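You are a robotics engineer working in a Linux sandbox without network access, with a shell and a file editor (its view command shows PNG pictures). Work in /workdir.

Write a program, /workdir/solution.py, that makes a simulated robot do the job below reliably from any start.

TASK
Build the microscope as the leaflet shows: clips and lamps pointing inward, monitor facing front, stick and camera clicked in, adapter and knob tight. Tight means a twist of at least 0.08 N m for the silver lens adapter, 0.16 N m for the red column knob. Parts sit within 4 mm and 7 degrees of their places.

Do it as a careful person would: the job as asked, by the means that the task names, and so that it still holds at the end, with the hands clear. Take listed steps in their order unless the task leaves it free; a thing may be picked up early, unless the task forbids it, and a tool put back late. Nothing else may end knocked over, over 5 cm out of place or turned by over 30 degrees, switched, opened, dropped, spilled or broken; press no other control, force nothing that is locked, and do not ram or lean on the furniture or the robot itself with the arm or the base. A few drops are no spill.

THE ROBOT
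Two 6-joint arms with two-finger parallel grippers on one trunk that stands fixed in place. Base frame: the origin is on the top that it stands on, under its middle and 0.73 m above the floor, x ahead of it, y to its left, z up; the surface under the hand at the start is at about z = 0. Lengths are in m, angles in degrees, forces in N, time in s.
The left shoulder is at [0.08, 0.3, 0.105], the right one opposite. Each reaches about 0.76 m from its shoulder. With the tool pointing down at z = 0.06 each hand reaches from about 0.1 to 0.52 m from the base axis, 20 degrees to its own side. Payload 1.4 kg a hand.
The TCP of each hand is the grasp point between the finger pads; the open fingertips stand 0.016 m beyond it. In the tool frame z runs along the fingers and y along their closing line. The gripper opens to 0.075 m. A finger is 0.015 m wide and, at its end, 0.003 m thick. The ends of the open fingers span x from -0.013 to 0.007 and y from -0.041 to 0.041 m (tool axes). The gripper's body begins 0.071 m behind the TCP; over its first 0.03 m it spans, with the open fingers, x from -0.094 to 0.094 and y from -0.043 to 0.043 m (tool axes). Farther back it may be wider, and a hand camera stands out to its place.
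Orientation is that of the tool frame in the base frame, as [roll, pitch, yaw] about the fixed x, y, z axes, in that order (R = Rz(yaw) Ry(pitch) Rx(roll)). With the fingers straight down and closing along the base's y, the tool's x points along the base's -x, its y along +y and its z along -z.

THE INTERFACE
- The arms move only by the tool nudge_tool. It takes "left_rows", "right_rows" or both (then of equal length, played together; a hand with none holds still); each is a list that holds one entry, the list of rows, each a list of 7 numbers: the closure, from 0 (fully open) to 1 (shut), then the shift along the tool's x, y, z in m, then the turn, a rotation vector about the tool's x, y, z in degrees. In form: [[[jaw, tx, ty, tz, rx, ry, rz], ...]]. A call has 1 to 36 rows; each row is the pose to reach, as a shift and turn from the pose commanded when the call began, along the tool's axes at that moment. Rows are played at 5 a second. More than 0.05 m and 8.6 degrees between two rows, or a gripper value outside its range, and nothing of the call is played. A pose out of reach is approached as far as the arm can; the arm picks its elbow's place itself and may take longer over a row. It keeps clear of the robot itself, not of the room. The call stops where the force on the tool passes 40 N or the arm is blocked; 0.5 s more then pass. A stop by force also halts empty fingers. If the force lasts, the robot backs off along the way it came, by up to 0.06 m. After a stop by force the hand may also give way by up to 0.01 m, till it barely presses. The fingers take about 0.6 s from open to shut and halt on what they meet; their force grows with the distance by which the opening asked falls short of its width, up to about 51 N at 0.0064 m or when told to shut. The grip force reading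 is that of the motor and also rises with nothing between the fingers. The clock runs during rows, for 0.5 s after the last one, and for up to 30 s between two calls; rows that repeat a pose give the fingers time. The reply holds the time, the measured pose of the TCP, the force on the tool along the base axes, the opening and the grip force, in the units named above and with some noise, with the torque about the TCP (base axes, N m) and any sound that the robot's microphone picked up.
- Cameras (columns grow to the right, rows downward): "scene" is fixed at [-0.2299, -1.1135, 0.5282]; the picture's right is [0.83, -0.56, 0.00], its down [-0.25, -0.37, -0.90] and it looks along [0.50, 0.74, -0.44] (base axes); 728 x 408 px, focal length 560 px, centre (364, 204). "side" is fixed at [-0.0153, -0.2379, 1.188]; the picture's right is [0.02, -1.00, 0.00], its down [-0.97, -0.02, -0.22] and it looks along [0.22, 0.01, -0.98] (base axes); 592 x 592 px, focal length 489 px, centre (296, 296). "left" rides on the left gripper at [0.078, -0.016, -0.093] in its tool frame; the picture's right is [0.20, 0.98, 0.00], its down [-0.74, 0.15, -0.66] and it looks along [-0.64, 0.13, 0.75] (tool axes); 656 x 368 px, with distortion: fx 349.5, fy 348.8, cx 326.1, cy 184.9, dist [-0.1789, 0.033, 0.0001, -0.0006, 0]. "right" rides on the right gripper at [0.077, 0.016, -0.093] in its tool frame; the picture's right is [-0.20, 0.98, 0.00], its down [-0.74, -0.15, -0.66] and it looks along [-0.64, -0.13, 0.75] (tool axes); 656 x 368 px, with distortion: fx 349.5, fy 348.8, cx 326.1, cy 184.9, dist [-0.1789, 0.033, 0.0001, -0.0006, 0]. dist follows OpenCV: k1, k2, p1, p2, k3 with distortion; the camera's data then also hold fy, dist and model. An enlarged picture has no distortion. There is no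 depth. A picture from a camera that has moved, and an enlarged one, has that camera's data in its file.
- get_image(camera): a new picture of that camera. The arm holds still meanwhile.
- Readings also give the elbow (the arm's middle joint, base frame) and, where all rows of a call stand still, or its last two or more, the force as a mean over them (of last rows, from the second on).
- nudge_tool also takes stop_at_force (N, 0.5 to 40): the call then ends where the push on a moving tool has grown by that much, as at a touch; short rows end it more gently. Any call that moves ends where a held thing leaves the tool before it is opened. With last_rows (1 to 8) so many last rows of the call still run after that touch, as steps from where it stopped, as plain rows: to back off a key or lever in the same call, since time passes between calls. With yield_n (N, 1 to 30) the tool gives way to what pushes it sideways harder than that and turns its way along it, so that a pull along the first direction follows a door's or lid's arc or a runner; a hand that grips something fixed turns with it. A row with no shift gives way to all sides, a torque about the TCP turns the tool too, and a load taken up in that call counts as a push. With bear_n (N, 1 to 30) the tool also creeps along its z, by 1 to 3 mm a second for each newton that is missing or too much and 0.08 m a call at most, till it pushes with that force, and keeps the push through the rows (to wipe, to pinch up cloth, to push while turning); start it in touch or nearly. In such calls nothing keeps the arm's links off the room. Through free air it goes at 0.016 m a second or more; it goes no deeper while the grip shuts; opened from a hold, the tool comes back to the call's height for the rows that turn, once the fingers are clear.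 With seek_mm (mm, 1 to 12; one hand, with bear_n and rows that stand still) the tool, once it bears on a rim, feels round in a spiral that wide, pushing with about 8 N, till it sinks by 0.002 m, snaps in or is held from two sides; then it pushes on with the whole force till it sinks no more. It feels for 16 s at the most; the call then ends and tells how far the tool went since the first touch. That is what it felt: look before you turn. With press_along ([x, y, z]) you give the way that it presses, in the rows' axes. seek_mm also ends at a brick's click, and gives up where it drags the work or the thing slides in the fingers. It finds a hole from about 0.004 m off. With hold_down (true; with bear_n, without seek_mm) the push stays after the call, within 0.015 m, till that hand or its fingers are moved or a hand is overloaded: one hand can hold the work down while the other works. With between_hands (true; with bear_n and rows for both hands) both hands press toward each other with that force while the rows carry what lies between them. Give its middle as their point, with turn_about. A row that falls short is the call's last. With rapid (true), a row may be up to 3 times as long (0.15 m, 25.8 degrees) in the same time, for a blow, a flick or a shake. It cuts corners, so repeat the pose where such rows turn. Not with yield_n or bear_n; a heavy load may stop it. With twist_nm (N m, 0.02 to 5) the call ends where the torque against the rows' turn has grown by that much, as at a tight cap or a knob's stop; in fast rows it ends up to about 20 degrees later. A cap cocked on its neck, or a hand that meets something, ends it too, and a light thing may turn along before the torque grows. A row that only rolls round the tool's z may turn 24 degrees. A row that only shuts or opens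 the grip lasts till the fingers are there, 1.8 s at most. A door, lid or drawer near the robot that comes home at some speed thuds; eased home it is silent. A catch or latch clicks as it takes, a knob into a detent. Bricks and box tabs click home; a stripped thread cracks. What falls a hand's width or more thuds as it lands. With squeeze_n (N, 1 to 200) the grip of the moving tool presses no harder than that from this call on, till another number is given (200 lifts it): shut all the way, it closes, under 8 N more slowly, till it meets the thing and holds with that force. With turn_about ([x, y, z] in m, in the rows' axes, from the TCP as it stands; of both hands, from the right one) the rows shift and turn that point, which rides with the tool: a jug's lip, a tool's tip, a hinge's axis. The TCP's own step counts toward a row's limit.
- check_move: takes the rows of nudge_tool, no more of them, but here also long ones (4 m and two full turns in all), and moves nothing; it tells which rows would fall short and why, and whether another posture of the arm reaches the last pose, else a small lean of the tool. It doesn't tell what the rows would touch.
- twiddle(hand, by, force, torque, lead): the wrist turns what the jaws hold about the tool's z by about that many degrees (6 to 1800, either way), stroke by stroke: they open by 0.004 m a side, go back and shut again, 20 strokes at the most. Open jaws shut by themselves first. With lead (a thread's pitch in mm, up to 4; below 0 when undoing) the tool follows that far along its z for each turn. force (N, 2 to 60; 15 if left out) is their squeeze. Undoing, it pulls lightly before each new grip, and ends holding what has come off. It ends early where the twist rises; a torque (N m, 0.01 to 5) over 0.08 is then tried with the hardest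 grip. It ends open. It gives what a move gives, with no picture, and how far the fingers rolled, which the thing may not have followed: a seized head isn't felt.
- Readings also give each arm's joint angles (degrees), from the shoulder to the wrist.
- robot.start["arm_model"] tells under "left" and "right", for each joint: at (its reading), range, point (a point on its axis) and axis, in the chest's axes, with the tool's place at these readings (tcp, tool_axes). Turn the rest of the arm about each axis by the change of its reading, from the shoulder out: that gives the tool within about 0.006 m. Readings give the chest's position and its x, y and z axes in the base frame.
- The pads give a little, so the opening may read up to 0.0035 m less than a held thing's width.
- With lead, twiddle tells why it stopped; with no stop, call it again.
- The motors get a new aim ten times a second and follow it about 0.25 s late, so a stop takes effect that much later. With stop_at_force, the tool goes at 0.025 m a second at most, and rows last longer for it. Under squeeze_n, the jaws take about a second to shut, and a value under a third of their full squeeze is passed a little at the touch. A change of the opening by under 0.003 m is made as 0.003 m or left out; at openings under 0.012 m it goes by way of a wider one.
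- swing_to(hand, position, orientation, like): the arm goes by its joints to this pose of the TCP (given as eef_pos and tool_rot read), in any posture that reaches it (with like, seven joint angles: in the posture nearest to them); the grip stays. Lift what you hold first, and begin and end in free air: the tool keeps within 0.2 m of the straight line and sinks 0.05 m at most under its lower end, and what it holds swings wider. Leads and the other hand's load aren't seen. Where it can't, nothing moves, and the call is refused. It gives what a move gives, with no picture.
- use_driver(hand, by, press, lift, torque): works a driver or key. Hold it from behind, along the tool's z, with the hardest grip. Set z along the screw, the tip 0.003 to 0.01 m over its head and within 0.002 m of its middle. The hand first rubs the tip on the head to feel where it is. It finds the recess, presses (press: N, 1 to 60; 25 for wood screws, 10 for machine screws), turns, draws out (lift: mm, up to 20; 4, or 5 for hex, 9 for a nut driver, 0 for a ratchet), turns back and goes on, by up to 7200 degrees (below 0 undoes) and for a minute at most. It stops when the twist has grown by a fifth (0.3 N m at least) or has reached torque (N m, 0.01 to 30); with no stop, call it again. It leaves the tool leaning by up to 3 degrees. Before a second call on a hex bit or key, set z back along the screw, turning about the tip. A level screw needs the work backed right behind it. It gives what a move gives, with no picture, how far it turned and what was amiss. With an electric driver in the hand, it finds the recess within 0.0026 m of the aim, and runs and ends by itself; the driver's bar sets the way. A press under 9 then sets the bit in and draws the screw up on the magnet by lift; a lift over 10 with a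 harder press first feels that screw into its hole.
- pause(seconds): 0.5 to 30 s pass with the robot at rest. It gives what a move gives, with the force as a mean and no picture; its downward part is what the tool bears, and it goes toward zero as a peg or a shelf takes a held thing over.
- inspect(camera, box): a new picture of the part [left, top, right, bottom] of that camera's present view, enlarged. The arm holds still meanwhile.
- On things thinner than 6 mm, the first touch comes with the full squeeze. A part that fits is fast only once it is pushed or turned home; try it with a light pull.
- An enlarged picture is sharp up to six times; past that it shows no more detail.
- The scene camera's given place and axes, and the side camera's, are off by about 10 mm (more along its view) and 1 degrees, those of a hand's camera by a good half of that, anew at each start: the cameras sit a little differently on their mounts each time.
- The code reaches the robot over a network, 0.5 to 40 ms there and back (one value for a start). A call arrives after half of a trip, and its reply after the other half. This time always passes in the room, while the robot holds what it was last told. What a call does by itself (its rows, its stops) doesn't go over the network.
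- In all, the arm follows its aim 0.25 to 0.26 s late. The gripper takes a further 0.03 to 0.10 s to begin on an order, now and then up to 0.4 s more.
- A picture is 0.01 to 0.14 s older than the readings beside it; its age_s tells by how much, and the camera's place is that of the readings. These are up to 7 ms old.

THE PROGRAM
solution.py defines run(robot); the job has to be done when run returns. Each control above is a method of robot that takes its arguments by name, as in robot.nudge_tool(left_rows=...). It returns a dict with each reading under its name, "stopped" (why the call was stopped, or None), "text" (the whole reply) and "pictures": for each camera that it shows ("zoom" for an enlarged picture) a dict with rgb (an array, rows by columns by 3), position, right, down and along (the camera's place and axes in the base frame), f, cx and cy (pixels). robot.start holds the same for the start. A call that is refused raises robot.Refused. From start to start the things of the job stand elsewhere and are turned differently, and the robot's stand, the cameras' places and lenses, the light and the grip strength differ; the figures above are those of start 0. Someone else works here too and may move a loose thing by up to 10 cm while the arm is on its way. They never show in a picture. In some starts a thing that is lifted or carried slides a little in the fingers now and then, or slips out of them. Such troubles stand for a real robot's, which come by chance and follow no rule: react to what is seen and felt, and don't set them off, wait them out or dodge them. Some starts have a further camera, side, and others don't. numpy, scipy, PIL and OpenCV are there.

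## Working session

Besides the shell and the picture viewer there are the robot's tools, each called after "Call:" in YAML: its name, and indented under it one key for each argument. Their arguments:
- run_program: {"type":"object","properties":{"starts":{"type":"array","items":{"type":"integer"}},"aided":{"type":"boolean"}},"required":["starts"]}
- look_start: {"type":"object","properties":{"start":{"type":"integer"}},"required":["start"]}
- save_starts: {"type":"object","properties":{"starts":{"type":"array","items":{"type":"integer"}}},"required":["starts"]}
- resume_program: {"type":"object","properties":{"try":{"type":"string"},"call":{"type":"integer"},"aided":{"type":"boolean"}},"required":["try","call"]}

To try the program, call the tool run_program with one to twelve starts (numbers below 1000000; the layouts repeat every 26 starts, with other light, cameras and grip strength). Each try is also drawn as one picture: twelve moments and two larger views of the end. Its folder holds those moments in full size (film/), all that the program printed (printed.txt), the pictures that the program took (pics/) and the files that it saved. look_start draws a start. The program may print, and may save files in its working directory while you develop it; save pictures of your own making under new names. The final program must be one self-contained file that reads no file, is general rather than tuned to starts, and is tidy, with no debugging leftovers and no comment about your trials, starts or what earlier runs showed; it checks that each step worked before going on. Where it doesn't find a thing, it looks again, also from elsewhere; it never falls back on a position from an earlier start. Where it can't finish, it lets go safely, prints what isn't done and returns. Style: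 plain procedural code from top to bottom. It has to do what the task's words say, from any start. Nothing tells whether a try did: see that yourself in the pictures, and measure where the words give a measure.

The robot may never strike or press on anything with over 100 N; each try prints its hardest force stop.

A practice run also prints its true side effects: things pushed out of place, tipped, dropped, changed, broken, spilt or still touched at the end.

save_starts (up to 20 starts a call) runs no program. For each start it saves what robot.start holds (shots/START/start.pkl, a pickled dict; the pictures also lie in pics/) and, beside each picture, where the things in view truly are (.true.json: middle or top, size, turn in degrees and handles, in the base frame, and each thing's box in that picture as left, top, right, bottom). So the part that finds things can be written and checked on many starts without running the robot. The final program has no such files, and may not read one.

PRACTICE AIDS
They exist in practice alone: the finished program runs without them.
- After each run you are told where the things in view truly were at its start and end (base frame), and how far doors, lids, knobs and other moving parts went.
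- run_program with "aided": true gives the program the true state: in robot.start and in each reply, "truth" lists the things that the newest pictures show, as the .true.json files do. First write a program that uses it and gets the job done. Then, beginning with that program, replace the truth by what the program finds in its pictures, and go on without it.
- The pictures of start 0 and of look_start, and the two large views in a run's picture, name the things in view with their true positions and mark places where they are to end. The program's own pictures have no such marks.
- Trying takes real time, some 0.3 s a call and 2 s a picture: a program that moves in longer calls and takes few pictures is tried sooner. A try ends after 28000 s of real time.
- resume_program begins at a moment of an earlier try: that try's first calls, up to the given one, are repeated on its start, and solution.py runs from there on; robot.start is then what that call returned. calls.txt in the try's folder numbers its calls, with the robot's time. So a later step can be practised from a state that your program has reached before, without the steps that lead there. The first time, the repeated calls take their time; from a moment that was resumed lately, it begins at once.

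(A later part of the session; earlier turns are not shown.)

```bash
cd /workdir; wc -l src/*.py dev/dbg.py; cat src/10_head.py src/30_kit.py
```

```text
   86 src/10_head.py
   90 src/20_shapes.py
  144 src/30_kit.py
  180 src/40_arm.py
  152 src/50_move.py
  163 src/60_sight.py
  341 src/70_look.py
  219 src/80_plan.py
  249 src/90_hands.py
   27 src/95_build.py
  160 dev/dbg.py
 1811 total
"""Builds the microscope kit as its leaflet shows.

Edge models of the parts are fitted to the hand cameras' pictures. Views of the base calibrate both
arms. Each part then gets a grasp that suits both its place on the table and its seat, is lined up
over the seat by sight, and is put home by feel.

Poses are 4 x 4 matrices in the robot's base frame (metres); the kit's own measures are in mm.
"""
import re
from functools import lru_cache
from itertools import islice, permutations, product
from types import SimpleNamespace

import cv2
import numpy as np
from scipy.optimize import least_squares
from scipy.spatial import ConvexHull
from scipy.spatial.distance import cdist
from scipy.spatial.transform import Rotation

MM = 0.001
DEG = np.pi / 180
UP = np.array([0.0, 0.0, 1.0])


class Record(SimpleNamespace):
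    """A bundle of values that can serve as a key."""
    __hash__, __eq__ = object.__hash__, object.__eq__


class Trouble(Exception):
    """A step did not work."""


# ---------------------------------------------------------------------------------------------------
# Poses
# ---------------------------------------------------------------------------------------------------

def pose(shift=(0, 0, 0), turn=(0, 0, 0)):
    """Pose(s) from a shift and a rotation vector."""
    shift, turn = np.broadcast_arrays(np.asarray(shift, float), np.asarray(turn, float))
    T = np.zeros(shift.shape[:-1] + (4, 4))
    T[..., :3, :3] = Rotation.from_rotvec(turn.reshape(-1, 3).copy()).as_matrix().reshape(T[..., :3, :3].shape)
    T[..., :3, 3] = shift
    T[..., 3, 3] = 1
    return T


def at(x=0, y=0, z=0, yaw=0):
    """Upright pose from mm and degrees."""
    return pose(MM * np.array([x, y, z]), yaw * DEG * UP)


def from_vector(x):
    return pose(x[..., :3], x[..., 3:])


def to_vector(T):
    turn = Rotation.from_matrix(T[..., :3, :3].reshape(-1, 3, 3)).as_rotvec()
    return np.concatenate([T[..., :3, 3], turn.reshape(T[..., :3, 3].shape)], -1)


def inv(T):
    return np.linalg.inv(T)


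def apply(T, points):
    return np.asarray(points) @ np.swapaxes(T[..., :3, :3], -1, -2) + T[..., None, :3, 3]


def raised(T, height):
    return pose(np.multiply.outer(height, UP)) @ T


def level_frame(T):
    """The base's axes at a pose's origin, given in that pose's frame."""
    return inv(T) @ pose(T[:3, 3])


def spread(shift, turn, frame=np.eye(4)):
    """Covariance of a pose from deviations (mm, degrees) along and about the axes of a frame given in it."""
    R, p = frame[:3, :3], frame[:3, 3]
    A = np.block([[R, np.cross(p, R.T).T], [np.zeros((3, 3)), R]])
    return A @ np.diag(np.r_[np.ones(3) * shift * MM, np.ones(3) * turn * DEG] ** 2) @ A.T


# ---------------------------------------------------------------------------------------------------
# The kit. The base's frame lies under its middle, with x toward the column and y to the left.
# ---------------------------------------------------------------------------------------------------

DECK = 20.0                                                       # top of the base
COLUMN_X, COLUMN_TOP, STUD_TOP = 68.6, 188.0, 201.0
STAGE_X, PIN_Y, PIN_TOP, SOCKET_Y = -25.0, 45.0, 40.0, 80.0
SLOT_X, SLOT_Y = 52.0, 62.0
ACROSS = pose(turn=(-90 * DEG, 0, 0))                             # lays a drum along y
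LAMP_HEAD = pose((22 * MM, 0, 68 * MM), (0, 2.24, 0))


def collar(half, height, colour):
    return cut(block(-half, half, -half, half, 0, height, colour), block(-11.4, 11.4, -11.4, 11.4, 0, height, edges="t"))


SHAPES = {
    "base": shape(
        cut(block(-94.8, 94.8, -100, 100, 4, DECK, "pale"),
            *[block(-6.2, 6.2, -6.2, 6.2, 8, DECK, edges="t", frame=at(STAGE_X, y)) for y in (SOCKET_Y, -SOCKET_Y)],
            block(-6.4, 6.4, -2.5, 2.5, 10, DECK, edges="t", frame=at(SLOT_X, SLOT_Y))),
        block(-10.9, 10.9, -10.9, 10.9, DECK, COLUMN_TOP, edges="ts", frame=at(COLUMN_X)),
        drum(3.8, COLUMN_TOP, STUD_TOP, edges="ts", frame=at(COLUMN_X)),
        *[drum(2.4, DECK, PIN_TOP, edges="ts", frame=at(STAGE_X, y)) for y in (PIN_Y, -PIN_Y)]),
    "plate": shape(cut(block(-55, 55, -27.9, 27.9, 0, 10, "blue"),
                       *[drum(2.9, 0, 10, edges="t", frame=at(x)) for x in (PIN_Y, -PIN_Y)])),
    "clip": shape(cut(drum(7.5, 0, 14, "dark"), drum(2.85, 0, 14, edges="t")), block(6, 30, -4, 4, 0, 1.2, "any", "t"),
                  step=1 * MM),
    "holder": shape(block(-21, 21, -85.4, 85.4, 0, 18, "wood")),
    "stick": shape(rounded(9, 4.5, 36, 2, "red"), block(-5.7, 5.7, -2.2, 2.2, -10, 0, edges="bs"), step=1 * MM),
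    "lamp": shape(rounded(11, 11, 24, 1.9, "dark"), block(-5.8, 5.8, -5.8, 5.8, -12, 0, edges="bs"),
                  drum(3.1, 24, 64, edges="s"), block(-3, 18, -3, 3, 66, 78, edges=""),
                  drum(8.5, -1.5, 7, "dark", "ts", LAMP_HEAD), drum(4, -7, -1.5, edges="", frame=LAMP_HEAD, top=8.5)),
    "long sleeve": shape(collar(15, 78, "dark")),
    "short sleeve": shape(collar(15, 46, "dark")),
    "focus arm": shape(
        collar(18.8, 28, "pale"), block(-73, -18.8, -12.9, 12.9, 0.5, 27.5, "pale", ""),
        cut(drum(25, 0, 28, "pale", frame=at(-93)), drum(18.3, 0, 28, edges="t", frame=at(-93))),
        *[drum(11.8, 12.9 * side, 24 * side, "dark", "ts", at(-42.7, 0, 14) @ ACROSS) for side in (1, -1)],
        lines=[[(-71, y, z), (-18.8, y, z)] for y in (12.9, -12.9) for z in (0.5, 27.5)]),
    "lens": shape(drum(18, 0, 56.5, "dark", "bs"), drum(18, 9.5, 12.5, edges="tb"), drum(23, 56.5, 62.5),
                  drum(20, 62.5, 84, "dark", "bs"), drum(20, 84, 85.6, edges="t", top=19),
                  drum(12.1, 86, 91.7, "grey", top=12)),
    "adapter": shape(drum(17.8, 0, 15.25, "grey"), drum(11.5, 15.25, 22.5, "pale", "s"),
                     drum(11.5, 22.5, 24, edges="t", top=10)),
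    "camera": shape(drum(21, 0, 36, "dark"), drum(21, 36, 39, edges="s"), drum(21, 39, 41, edges="t", top=19)),
    "bracket": shape(
        collar(18, 16, "grey"), block(18, 39.3, -10.4, 10.4, 0, 12.25, "grey", ""),
        cut(block(39.3, 147, -11.9, 11.9, 0, 21.7, "grey"), block(42.4, 144, -7.45, 7.45, 5, 21.7, edges="t")),
        lines=[[(18, y, z), (39.3, y, z)] for y in (10.4, -10.4) for z in (0, 12.25)]),
    "knob": shape(drum(13, 0, 4.4, edges="b"), drum(15.7, 4.4, 14.3, "red"), drum(15.7, 14.3, 18, "red", "t", top=13.9),
                  step=1 * MM),
    "stand": shape(block(-21.8, 21.8, -56, 56, 0, 18, "wood")),
    "monitor": shape(rounded(7, 50, 80, 2, "any"), lines=[[(-7.2, -46, z), (-7.2, 46, z)] for z in (21.2, 77.2)]
                     + [[(-7.2, y, 21.2), (-7.2, y, 77.2)] for y in (46, -46)]),
    # The leaflet, the wall and the neighbouring kits, in the base's frame.
    "surroundings": shape(block(0, 150, -60, 420, 0, 310, edges="", frame=pose((0.175, 0, 0), (0, 33 * DEG, 0))),
                          block(400, 600, -900, 900, 0, 900, edges=""), block(-120, 400, 420, 1100, 0, 110, edges=""),
                          block(175, 400, 420, 1100, 0, 260, edges=""), block(-250, 400, -1100, -600, 0, 100, edges=""),
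                          block(175, 400, -1100, -600, 0, 260, edges="")),
    # Room to keep out of while the loose parts, or even the base, have not been found.
    "loose parts": shape(block(-250, 400, -650, 550, 0, 100, edges="")),
    "anything": shape(block(120, 900, -900, 900, 0, 220, edges=""), block(540, 900, -900, 900, 0, 300, edges=""),
                      block(640, 900, -900, 900, 0, 900, edges="")),
    "table": shape(block(-900, 900, -1200, 1200, -100, 0, edges="")),
    # The robot's own mast, and an arm's foot below its shoulder.
    "mast": shape(drum(55, 0, 70, edges=""), block(-200, 30, -35, 35, 0, 900, edges="")),
    "foot": shape(drum(52, -105, 35, edges=""), block(-38, 38, -102, 102, -105, -97, edges="")),
}


# What stands in the wooden holders, and where.
CONTENTS = {"holder": {"stick": at(0, -60, 18), "first lamp": at(0, 0, 18), "second lamp": at(0, 60, 18)},
            "stand": {"monitor": at(z=5)}}
# The parts that stand on a peg, and the steps by which they can be turned in the holder.
PEGS = {"stick": 180, "lamp": 90}
# The things that lie loose on the table, the plainest first.
LOOSE = ["holder", "stand", "plate", "knob", "focus arm", "bracket", "camera", "lens", "long sleeve", "short sleeve",
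         "adapter", "first clip", "second clip"]


def part(turn, *pinches):
    """The turn after which a part looks the same (0 if round), and its pinches: cost, width, points, closing directions."""
    return Record(turn=turn, pinches=pinches)


PARTS = {
    "holder": part(180),
    "stand": part(180),
    "plate": part(180, (0, 55.8, [(0, 0, 5)], [90])),
    "clip": part(360, (0, 15, [(0, 0, 8)], [90, 270]), (0.05, 15, [(0, 0, 8)], [30, 60, 120, 150, 210, 240, 300, 330])),
    "stick": part(180, (0, 8.8, [(0, 0, 20)], [90]), (0.1, 17.8, [(0, 0, 20)], [0])),
    "lamp": part(360, (0, 21.6, [(0, 0, 14)], [90, 270]), (0.05, 21.6, [(0, 0, 14)], [0, 180]),
                 (0.8, 6.2, [(0, 0, 45)], [90, 270])),
    "long sleeve": part(90, (0, 30, [(0, 0, 56)], [90]), (0.05, 30, [(0, 0, 68), (7, 0, 68), (0, 0, 73)], [90])),
    "short sleeve": part(90, (0, 30, [(0, 0, 24)], [90]), (0.05, 30, [(0, 0, 37), (7, 0, 37), (-7, 0, 37)], [90])),
    "focus arm": part(360, (0, 37.6, [(-4, 0, 15)], [90, 270]), (0.1, 37.6, [(-10, 0, 19)], [90, 270]),
                      (0.3, 48, [(-42.7, 0, 14)], [90, 270])),
    "lens": part(0, (0, 40, [(0, 0, 78)], [0])),
    "adapter": part(0, (0, 35.6, [(0, 0, 8)], [0])),
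    "camera": part(0, (0, 42, [(0, 0, 18), (0, 0, 30)], [0])),
    "bracket": part(360, (0, 36, [(4, 0, 8)], [90, 270]), (0.05, 36, [(-8, 0, 8)], [90, 270]),
                    (0.25, 23.8, [(50, 0, 12)], [90, 270]), (0.4, 23.8, [(75, 0, 12), (100, 0, 12)], [90, 270])),
    "knob": part(0, (0, 31.4, [(0, 0, 12.5)], [0])),
    "monitor": part(360, (0, 14, [(0, 0, 66)], [0, 180]),
                    (0.1, 14, [(0, y, z) for y in (42, -42) for z in (30, 50, 72)], [0, 180]),
                    (0.3, 14, [(0, 47, 55), (0, 47, 70)], [0])),
}


def step(kind, parent, seat, depth, free=3.5, sag=0, clicks=False, thread=None):
    """A part, the thing that takes it, its seat on that thing, how far it comes down into the seat, the least that it
    drops in freely (mm), and how it tips when let go. A thread is its turn in degrees, the twist to reach (with a margin) and the push."""
    return Record(kind=kind, parent=parent, seat=seat, depth=depth * MM, free=free * MM, clicks=clicks, thread=thread,
                           stroke=45 if thread else 0, sag=pose(turn=(0, sag * DEG, 0)))


LEAFLET = [
    step("plate", "base", at(STAGE_X, 0, DECK, 90), 20),
    step("clip", "base", at(STAGE_X, PIN_Y, 30, -90), 10),
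    step("clip", "base", at(STAGE_X, -PIN_Y, 30, 90), 10),
    step("stick", "base", at(SLOT_X, SLOT_Y, DECK), 10, free=1.8, clicks=True),
    step("lamp", "base", at(STAGE_X, SOCKET_Y, DECK, -90), 12),
    step("lamp", "base", at(STAGE_X, -SOCKET_Y, DECK, 90), 12),
    step("long sleeve", "base", at(COLUMN_X, 0, DECK), 168),
    step("focus arm", "base", at(COLUMN_X, 0, 98.4), 90, sag=-1.8),
    step("lens", "focus arm", at(-93, 0, -29), 56.5),
    step("adapter", "lens", at(0, 0, 86), 6, free=1.5, thread=(1050, 0.12, 17)),
    step("camera", "adapter", at(0, 0, 15.25), 9, clicks=True),
    step("short sleeve", "base", at(COLUMN_X, 0, 126.6), 61.5),
    step("bracket", "base", at(COLUMN_X, 0, 172.8, -90), 15.2, sag=2.5),
    step("knob", "base", at(COLUMN_X, 0, 189), 12, thread=(2100, 0.27, 4)),
    step("monitor", "bracket", at(93.2, 0, 5, 90), 17),
]


def kind_of(name):
    return re.sub("^(first|second|left|right) ", "", name)


def shape_of(name):
    return SHAPES[kind_of(name)]
```

```bash
cd /workdir; cat src/40_arm.py src/50_move.py
```

```text
# ---------------------------------------------------------------------------------------------------
# The arms: kinematics, the gap between read and true joints, and the room that they take up
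# ---------------------------------------------------------------------------------------------------

SHOULDERS = {"left": np.array([0.06, 0.3, 0.105]), "right": np.array([0.06, -0.3, 0.105])}
AXES = np.array([(0, 0, 1), (0, 1, 0), (0, 1, 0), (0, 1, 0), (-1, 0, 0), (0, 0, -1)], float)
LINKS = np.array([(0, 0, 0), (0.02, 0, 0), (0, 0, 0.264), (0.245, 0, 0.06), (0, 0, -0.074), (0, 0, 0)])
FINGERS_DOWN = pose(turn=(0, np.pi, 0))
FLANGE = pose((-0.044, 0, -0.1662)) @ FINGERS_DOWN
LOWEST = DEG * np.array([-146, -86, -63, -176, -87, -117])
HIGHEST = DEG * np.array([146, 116, 83, -3, 87, 117])
MASSES = np.array([0, 1.4, 1.0, 0.45, 0.4, 0.75])
MASS_CENTRES = np.array([(0, 0, 0), (0, 0, 0.13), (0.12, 0, 0.05), (0, 0, -0.05), (0, 0, -0.01), (0, 0, -0.08)])
GIVE = DEG * np.array([0, 0.12, 0.05, 0.4, 0.5, 0.3])             # usual bend of each joint per N m
DEAD_BAND = DEG * np.array([0.17, 0.4, 0.38, 0.4, 0.3, 0.35])     # how far a joint trails its aim
STIFFNESS = np.array([80, 80, 80, 10, 10, 10.0])                   # N m per radian
HOME = DEG * np.array([0, 25, -15, -10, 0, 0])                    # where the readings of the TCP are best
PARKED = {"left": DEG * np.array([70, -22, 8, -48, 0, 0]), "right": DEG * np.array([-70, -22, 8, -48, 0, 0])}
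FULL_OPENING = 75.0


def frames(arm, joints):
    """The frames of the six links and of the tool."""
    T, out = arm.foot, []
    for i in range(6):
        T = T @ pose(LINKS[i], np.multiply.outer(joints[..., i], AXES[i]))
        out.append(T)
    return np.stack(out + [T @ FLANGE], -3)


def tool_pose(arm, joints):
    return frames(arm, joints)[..., 6, :, :]


def joints_for(arm, T):
    """The joints that give tool pose(s) T; NaN where they are out of reach."""
    x, y, z, tcp = np.moveaxis((inv(arm.foot) @ T)[..., :3, :], -1, 0)
    wrist = tcp - 0.1662 * z - 0.044 * x
    waist = np.arctan2(wrist[..., 1], wrist[..., 0])
    c, s = np.cos(waist), np.sin(waist)
    swing = -np.arcsin(np.clip(z[..., 1] * c - z[..., 0] * s, -1, 1))
    pitch = np.arctan2(-z[..., 0] * c - z[..., 1] * s, -z[..., 2])
    ahead = np.stack([np.cos(pitch) * c, np.cos(pitch) * s, -np.sin(pitch)], -1)
    roll = np.arctan2((y * ahead).sum(-1), -(x * ahead).sum(-1))
    out = np.hypot(wrist[..., 0], wrist[..., 1]) - 0.02 + 0.074 * np.sin(pitch)
    up = wrist[..., 2] + 0.074 * np.cos(pitch)
    upper, fore, span = 0.264, np.hypot(0.245, 0.06), np.hypot(out, up)
    with np.errstate(invalid="ignore"):
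        shoulder = np.arctan2(out, up) - np.arccos((upper ** 2 + span ** 2 - fore ** 2) / (2 * upper * span))
        elbow = np.arccos((span ** 2 - upper ** 2 - fore ** 2) / (2 * upper * fore)) - np.arctan2(0.245, 0.06)
    return np.stack([waist, shoulder, elbow, pitch - shoulder - elbow, swing, roll], -1)


def gravity_torques(arm, joints):
    F = frames(arm, joints)[..., :6, :, :]
    centres = (F[..., :3, :3] @ MASS_CENTRES[..., None])[..., 0] + F[..., :3, 3]
    moments = np.flip(np.cumsum(np.flip(centres * MASSES[:, None], -2), -2), -2)
    levers = moments - np.cumsum(MASSES[::-1])[::-1, None] * F[..., :3, 3]
    return (np.cross(levers, -9.81 * UP) * (F[..., :3, :3] @ AXES[..., None])[..., 0]).sum(-1)


def jacobian(arm, joints, point):
    """For each joint, how fast a point on the tool moves and turns with it."""
    F = frames(arm, joints)[..., :6, :, :]
    axes = (F[..., :3, :3] @ AXES[..., None])[..., 0]
    return np.concatenate([np.cross(axes, point - F[..., :3, 3]), axes], -1)


def lean_for(arm, joints, point, force):
    """How far the aim has to lie beyond the joints to push with a force at a point."""
    return (jacobian(arm, joints, point)[..., :3] @ np.asarray(force)[..., None])[..., 0] / STIFFNESS


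def true_joints(arm, read):
    return read + arm.offsets + arm.give * gravity_torques(arm, read)


def read_joints(arm, true):
    return true - arm.offsets - arm.give * gravity_torques(arm, true - arm.offsets)


def joint_room(arm, joints):
    """Angle left to the nearest joint limit; negative out of reach."""
    read = joints - arm.offsets
    return np.nan_to_num(np.minimum(read - LOWEST, HIGHEST - read), nan=-1).min(-1)


def swing_is_safe(joints):
    """Whether the wrist is well ahead of the waist's axis, where a tool pose names one posture only."""
    upper, fore, hand = np.moveaxis(np.cumsum(joints[..., 1:4], -1), -1, 0)
    return 0.02 + 0.264 * np.sin(upper) + 0.245 * np.cos(fore) + 0.06 * np.sin(fore) - 0.074 * np.sin(hand) > 0.07


def finger_shape(opening):
    """Both fingers and the rail as the hand's camera sees them, in the tool frame."""
    sections = [(15.6, 5.65, -7.3, 0, 2.87), (-11.5, 5.9, -29.6, 0.77, 7.55), (-47.5, 6, -62.2, 3.05, 22.4),
                (-70, 6, -96, 3.05, 24)]
    solids = [block(-94, 7, -43, 43, -90, -68, edges="")]
    for side in (1, -1):
        rims = [MM * np.array([(x, side * (opening / 2 + y), z) for x, y in
                               ((front, inner), (front, outer), (back, outer), (back, inner))])
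                for z, front, back, inner, outer in sections]
        for a, b, edges in zip(rims, rims[1:], ([(1, 5), (3, 7), (0, 1), (0, 3)], [(1, 5), (3, 7)], [])):
            c = np.vstack([a, b])
            solids.append(solid(c, [(c[i], c[j]) for i, j in edges]))
    return shape(*solids, step=1 * MM)


@lru_cache(64)
def arm_balls(hand, opening):
    """Balls (link, x, y, z, radius) that wrap an arm, all but the last 5 mm of its fingers."""
    balls = [(1, 0, 0, z, 44) for z in (130, 175, 220, 264)] + [(2, x, 0, 60, 40) for x in range(35, 246, 35)]
    balls += [(3, 0, 0, 0, 46), (3, 62, 0, -20, 38), (3, 66, 0, -74, 50), (4, 0, 0, 8, 40)]
    balls += [(6, -44, 0, z, 36) for z in (-100, -120, -140, -160)] + [(6, -82, 0, -100, 24)]
    balls += [(6, x, y, -80, 16) for x in (-86, -65, -44, -23, -3) for y in (-32, -11, 11, 32)]
    side = 1 if hand == "right" else -1
    balls += [(6, -15 + 96 * t, side * 17 * t, -120 + 20 * t, 12) for t in np.linspace(0.15, 0.85, 6)]
    balls += [(6, 81, side * 17, -101, 20)]
    for z, back, inner, outer in ((9.5, -12, 0, 4), (2, -19, 0.3, 5.2), (-6, -25, 0.6, 6.6), (-15, -33, 1, 9),
                                  (-25, -42, 1.6, 13), (-36, -53, 2.3, 18), (-48, -72, 3, 22.5), (-61, -96, 3, 24)):
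        r = (outer - inner) / 2
        for x in np.linspace(6 - r, back + r, 2 + int((6 - back) / (8 + r))):
            balls += [(6, x, way * (opening / 2 + inner + r), z, r) for way in (1, -1)]
    return np.array(balls) * [1, MM, MM, MM, MM]


def placed_balls(arm, joints, opening, load=None):
    """Centres and radii of the balls round an arm, and round its load, at each row of joints."""
    balls = arm_balls(arm.hand, opening)
    if load:
        S = shape_of(load.name)
        skin = apply(load.pose, np.vstack([S.corners[::2], S.points[::8], S.inside[::3]]))
        balls = np.vstack([balls, np.c_[np.full(len(skin), 6), skin, np.zeros(len(skin))]])
    F = frames(arm, joints)
    centres = [apply(F[..., link, :, :], balls[balls[:, 0] == link, 1:4]) for link in range(7)]
    return np.concatenate(centres, -2), balls[:, 4]


def other_arm(arm):
    return arm.job.arms["left" if arm.hand == "right" else "right"]


def own_clearance(arm, joints, opening):
    """How far the hand is from the distance that the robot keeps to its feet and to its upper arm."""
    guards = MM * np.array([(86, 20 if arm.hand == "right" else -20, -105, 82)] + [
        (x, side * (opening / 2 + y), z, keep) for side in (1, -1)
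        for x, y, z, keep in ((3, 2, 7, 71), (-29, 11, -23, 93), (-6, 27, -49, 90))])
    F = frames(arm, joints)
    centres = apply(F[..., 6, :, :], guards[:, :3])
    feet = [(centres - either.foot[:3, 3], -0.085, 0, 0) for either in arm.job.arms.values()]
    return np.min([np.linalg.norm(p - np.clip(p[..., 2:], low, high) * UP, axis=-1) - guards[:, 3] + slimmer
                   for p, low, high, slimmer in feet + [(apply(inv(F[..., 1, :, :]), centres), 0, 0.264, 0.022)]], (0, -1))


def clearance(arm, joints, opening, places, load=None, enough=0.02, beside=None):
    """Free distance round the arm at each row of joints, up to enough. The other arm is at beside, or else parked."""
    if joints.size > 12000:
        return np.concatenate([clearance(arm, half, opening, places, load, enough, beside) for half in np.array_split(joints, 2)])
    centres, radii = placed_balls(arm, joints.reshape(-1, 6), opening, load)
    free = np.full(len(centres), enough)
    low, high = (centres - radii[:, None]).min(1) - enough, (centres + radii[:, None]).max(1) + enough

    def keep_off(box, distance):
        rows = np.flatnonzero(((high > box[0]) & (low < box[1])).all(1))
        inside = (np.abs(centres[rows] - box.mean(0)) < np.ptp(box, axis=0) / 2 + radii[:, None] + enough).all(2)
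        row, ball = np.nonzero(inside)
        if len(row):
            np.minimum.at(free, rows[row], distance(centres[rows[row], ball]) - radii[ball])

    for name, T in places.items():
        S = shape_of(name)
        for solids in [S.solids] if S.visible else [[s] for s in S.solids]:
            corners = apply(T, np.vstack([s.corners for s in solids]))
            keep_off(np.array([corners.min(0), corners.max(0)]), lambda p: distances(apply(inv(T), p), solids))
    other = other_arm(arm)
    theirs, sizes = placed_balls(other, PARKED[other.hand] if beside is None else beside, other.opening)
    keep_off(np.array([theirs.min(0) - 0.05, theirs.max(0) + 0.05]), lambda p: (cdist(p, theirs) - sizes).min(1))
    return np.minimum(free.reshape(joints.shape[:-1]), own_clearance(arm, joints, opening))


# ---------------------------------------------------------------------------------------------------
# Moving
# ---------------------------------------------------------------------------------------------------

CRUISING_HEIGHT = 0.11                                            # over the tallest loose part


def read_pose(reply, hand):
    turn = Rotation.from_euler("xyz", reply[hand + "_tool_rot"], degrees=True)
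    return pose(reply[hand + "_eef_pos"], turn.as_rotvec())


def take_readings(job, reply):
    for arm in job.arms.values():
        arm.read = joints_for(arm.stated, read_pose(reply, arm.hand))
        arm.joints = true_joints(arm, arm.read)
        arm.opening = reply[arm.hand + "_opening"] / MM


def tool(arm):
    return tool_pose(arm, arm.joints)


def send(arm, rows, **options):
    reply = arm.job.robot.nudge_tool(**{arm.hand + "_rows": [np.array(rows).tolist()]}, **options)
    take_readings(arm.job, reply)
    return reply


def play(arm, path, lean=0, **options):
    """Plays rows of true joints. Each joint's aim is led by its dead band in the way that it moves, and by lean."""
    lead, last, aims = np.clip(arm.aim - arm.read, -DEAD_BAND, DEAD_BAND), arm.read, [arm.aim]
    for joints, extra in zip(read_joints(arm, np.array(path)), np.broadcast_to(lean, np.shape(path))):
        lead, last = np.clip(lead + 4 * (joints - last), -DEAD_BAND, DEAD_BAND), joints
        aims += list(joint_line(arm, aims[-1], np.clip(joints + lead + extra, LOWEST, HIGHEST), 0.04))
    for first in range(1, len(aims), 36):
        steps = to_vector(inv(tool_pose(arm.stated, arm.aim)) @ tool_pose(arm.stated, np.array(aims[first:first + 36])))
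        reply = send(arm, [[1 - arm.jaw / FULL_OPENING, *step[:3], *step[3:] / DEG] for step in steps], **options)
        arm.aim = arm.read if reply["stopped"] else aims[first + len(steps) - 1]
        if reply["stopped"]:
            break
    return reply


def play_freely(arm, path):
    """Plays rows that should touch nothing. There the aim can be no farther off than the joints' friction explains."""
    if play(arm, path)["stopped"]:
        raise Trouble("the arm met something on its way")
    arm.aim = arm.read + np.clip(arm.aim - arm.read, -1.5 * DEAD_BAND, 1.5 * DEAD_BAND)


def set_jaw(arm, opening, **options):
    """Moves the fingers alone."""
    if opening == arm.jaw and not options:
        return
    arm.jaw = float(np.clip(opening, 0, FULL_OPENING))
    row = [1 - arm.jaw / FULL_OPENING, 0, 0, 0, 0, 0, 0]
    send(arm, [row] * 3, **options)


def joint_line(arm, start, goal, step=0.03):
    """Rows from start to goal, straight in the joints."""
    T = tool_pose(arm, np.linspace(start, goal, 9))
    moves = to_vector(inv(T[:-1]) @ T[1:])
    longest = max(np.linalg.norm(moves[:, :3], axis=1).max() / step, np.linalg.norm(moves[:, 3:], axis=1).max() / (3.5 * step))
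    return np.linspace(start, goal, 2 + int(8 * longest))[1:]


def nearest_joints(arm, T, start):
    """The joints within the limits that come nearest to a tool pose; the tool leans sooner than it leaves its place."""
    low, high = LOWEST + arm.offsets + DEG, HIGHEST + arm.offsets - DEG
    return least_squares(lambda joints: to_vector(inv(T) @ tool_pose(arm, joints)) * (1, 1, 1, 0.02, 0.02, 0.02) / MM,
                         np.clip(start, low, high), bounds=(low, high), max_nfev=15).x


def straight_line(arm, goal, step=0.01):
    """Rows that take the tool straight to a pose, or as near as the joints allow."""
    start = tool(arm)
    move = to_vector(inv(start) @ goal)
    count = 1 + int(max(np.linalg.norm(move[:3]) / step, np.linalg.norm(move[3:]) / (5 * step)))
    path = [arm.joints]
    for T in start @ from_vector(np.linspace(0 * move, move, count + 1)[1:]):
        joints = joints_for(arm, T)
        path.append(joints if joint_room(arm, joints) > 0 else nearest_joints(arm, T, path[-1]))
    return np.array(path[1:])


def glide(arm, goal, step=0.01, within=None):
    """Goes straight to a pose and, given a tolerance in mm, corrects until the tool is that near."""
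    for _ in range(7 if within else 1):
        play_freely(arm, straight_line(arm, goal, step))
        miss = to_vector(inv(tool(arm)) @ goal)
        if within and np.linalg.norm(miss * [1, 1, 1, 0.06, 0.06, 0.06]) < within * MM:
            break


def obstacles(arm):
    return {name: T for name, T in arm.job.places.items() if not (arm.load and name == arm.load.name)}


def room_at(arm, joints):
    return clearance(arm, joints, arm.opening, obstacles(arm), arm.load, beside=other_arm(arm).joints)


def route(arm, goal):
    """Corners of a free way to the goal's joints, well over the table, found by growing a tree from either end."""
    if not np.isfinite(goal).all():
        raise Trouble("a pose is out of reach")
    rng, ends = arm.job.rng, np.array([arm.joints, goal])
    at_ends = room_at(arm, ends)

    def free(a, b):
        path = joint_line(arm, a, b, 0.012)
        from_ends = np.linalg.norm(path[:, None] - ends, axis=-1)
        wanted = np.minimum(0.015, (at_ends - 1.5 * MM + 0.03 * from_ends).min(1))
        return (room_at(arm, path) > wanted).all()

    def above(end):
        centres, radii = placed_balls(arm, end, arm.opening, arm.load)
        missing = CRUISING_HEIGHT - (centres[:, 2] - radii).min()
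        higher = nearest_joints(arm, raised(tool_pose(arm, end), missing), end) if missing > 0.01 else end
        return [end, higher] if missing > 0.01 and swing_is_safe(higher) and free(end, higher) else [end]

    leaving, arriving = above(ends[0]), above(ends[1])[::-1]
    if free(leaving[-1], arriving[0]):
        return leaving[1:] + arriving
    trees = [[leaving[-1:]], [arriving[:1]]]
    for trial in range(600):
        mine, theirs = trees[trial % 2], trees[1 - trial % 2]
        branch = mine[rng.integers(len(mine))]
        pull = rng.uniform() * (theirs[0][0] - branch[-1]) * rng.integers(2)
        corner = branch[-1] + pull + rng.uniform(0.1, 0.6) * (rng.normal(size=6) * 0.6 - [0, 0.5, 0.5, 0, 0, 0])
        corner = np.clip(corner, LOWEST + arm.offsets + 3 * DEG, HIGHEST + arm.offsets - 3 * DEG)
        if swing_is_safe(corner) and free(branch[-1], corner):
            mine.append(branch + [corner])
            for other in sorted(theirs, key=lambda b: np.linalg.norm(b[-1] - corner))[:2]:
                if free(corner, other[-1]):
                    way = (mine[-1] + other[::-1])[::1 if trial % 2 == 0 else -1]
                    for i in range(len(way) - 2, 0, -1):
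                        if free(way[i - 1], way[i + 1]):
                            del way[i]
                    return leaving[1:] + way[1:-1] + arriving
    raise Trouble("no free way was found")


def travel(arm, goal):
    corners = [arm.joints] + route(arm, goal)
    play_freely(arm, np.vstack([joint_line(arm, a, b) for a, b in zip(corners, corners[1:])] + [goal]))


def rise(arm, height=0.3):
    play_freely(arm, straight_line(arm, raised(tool(arm), max(0, height - tool(arm)[2, 3])), 0.015))
```

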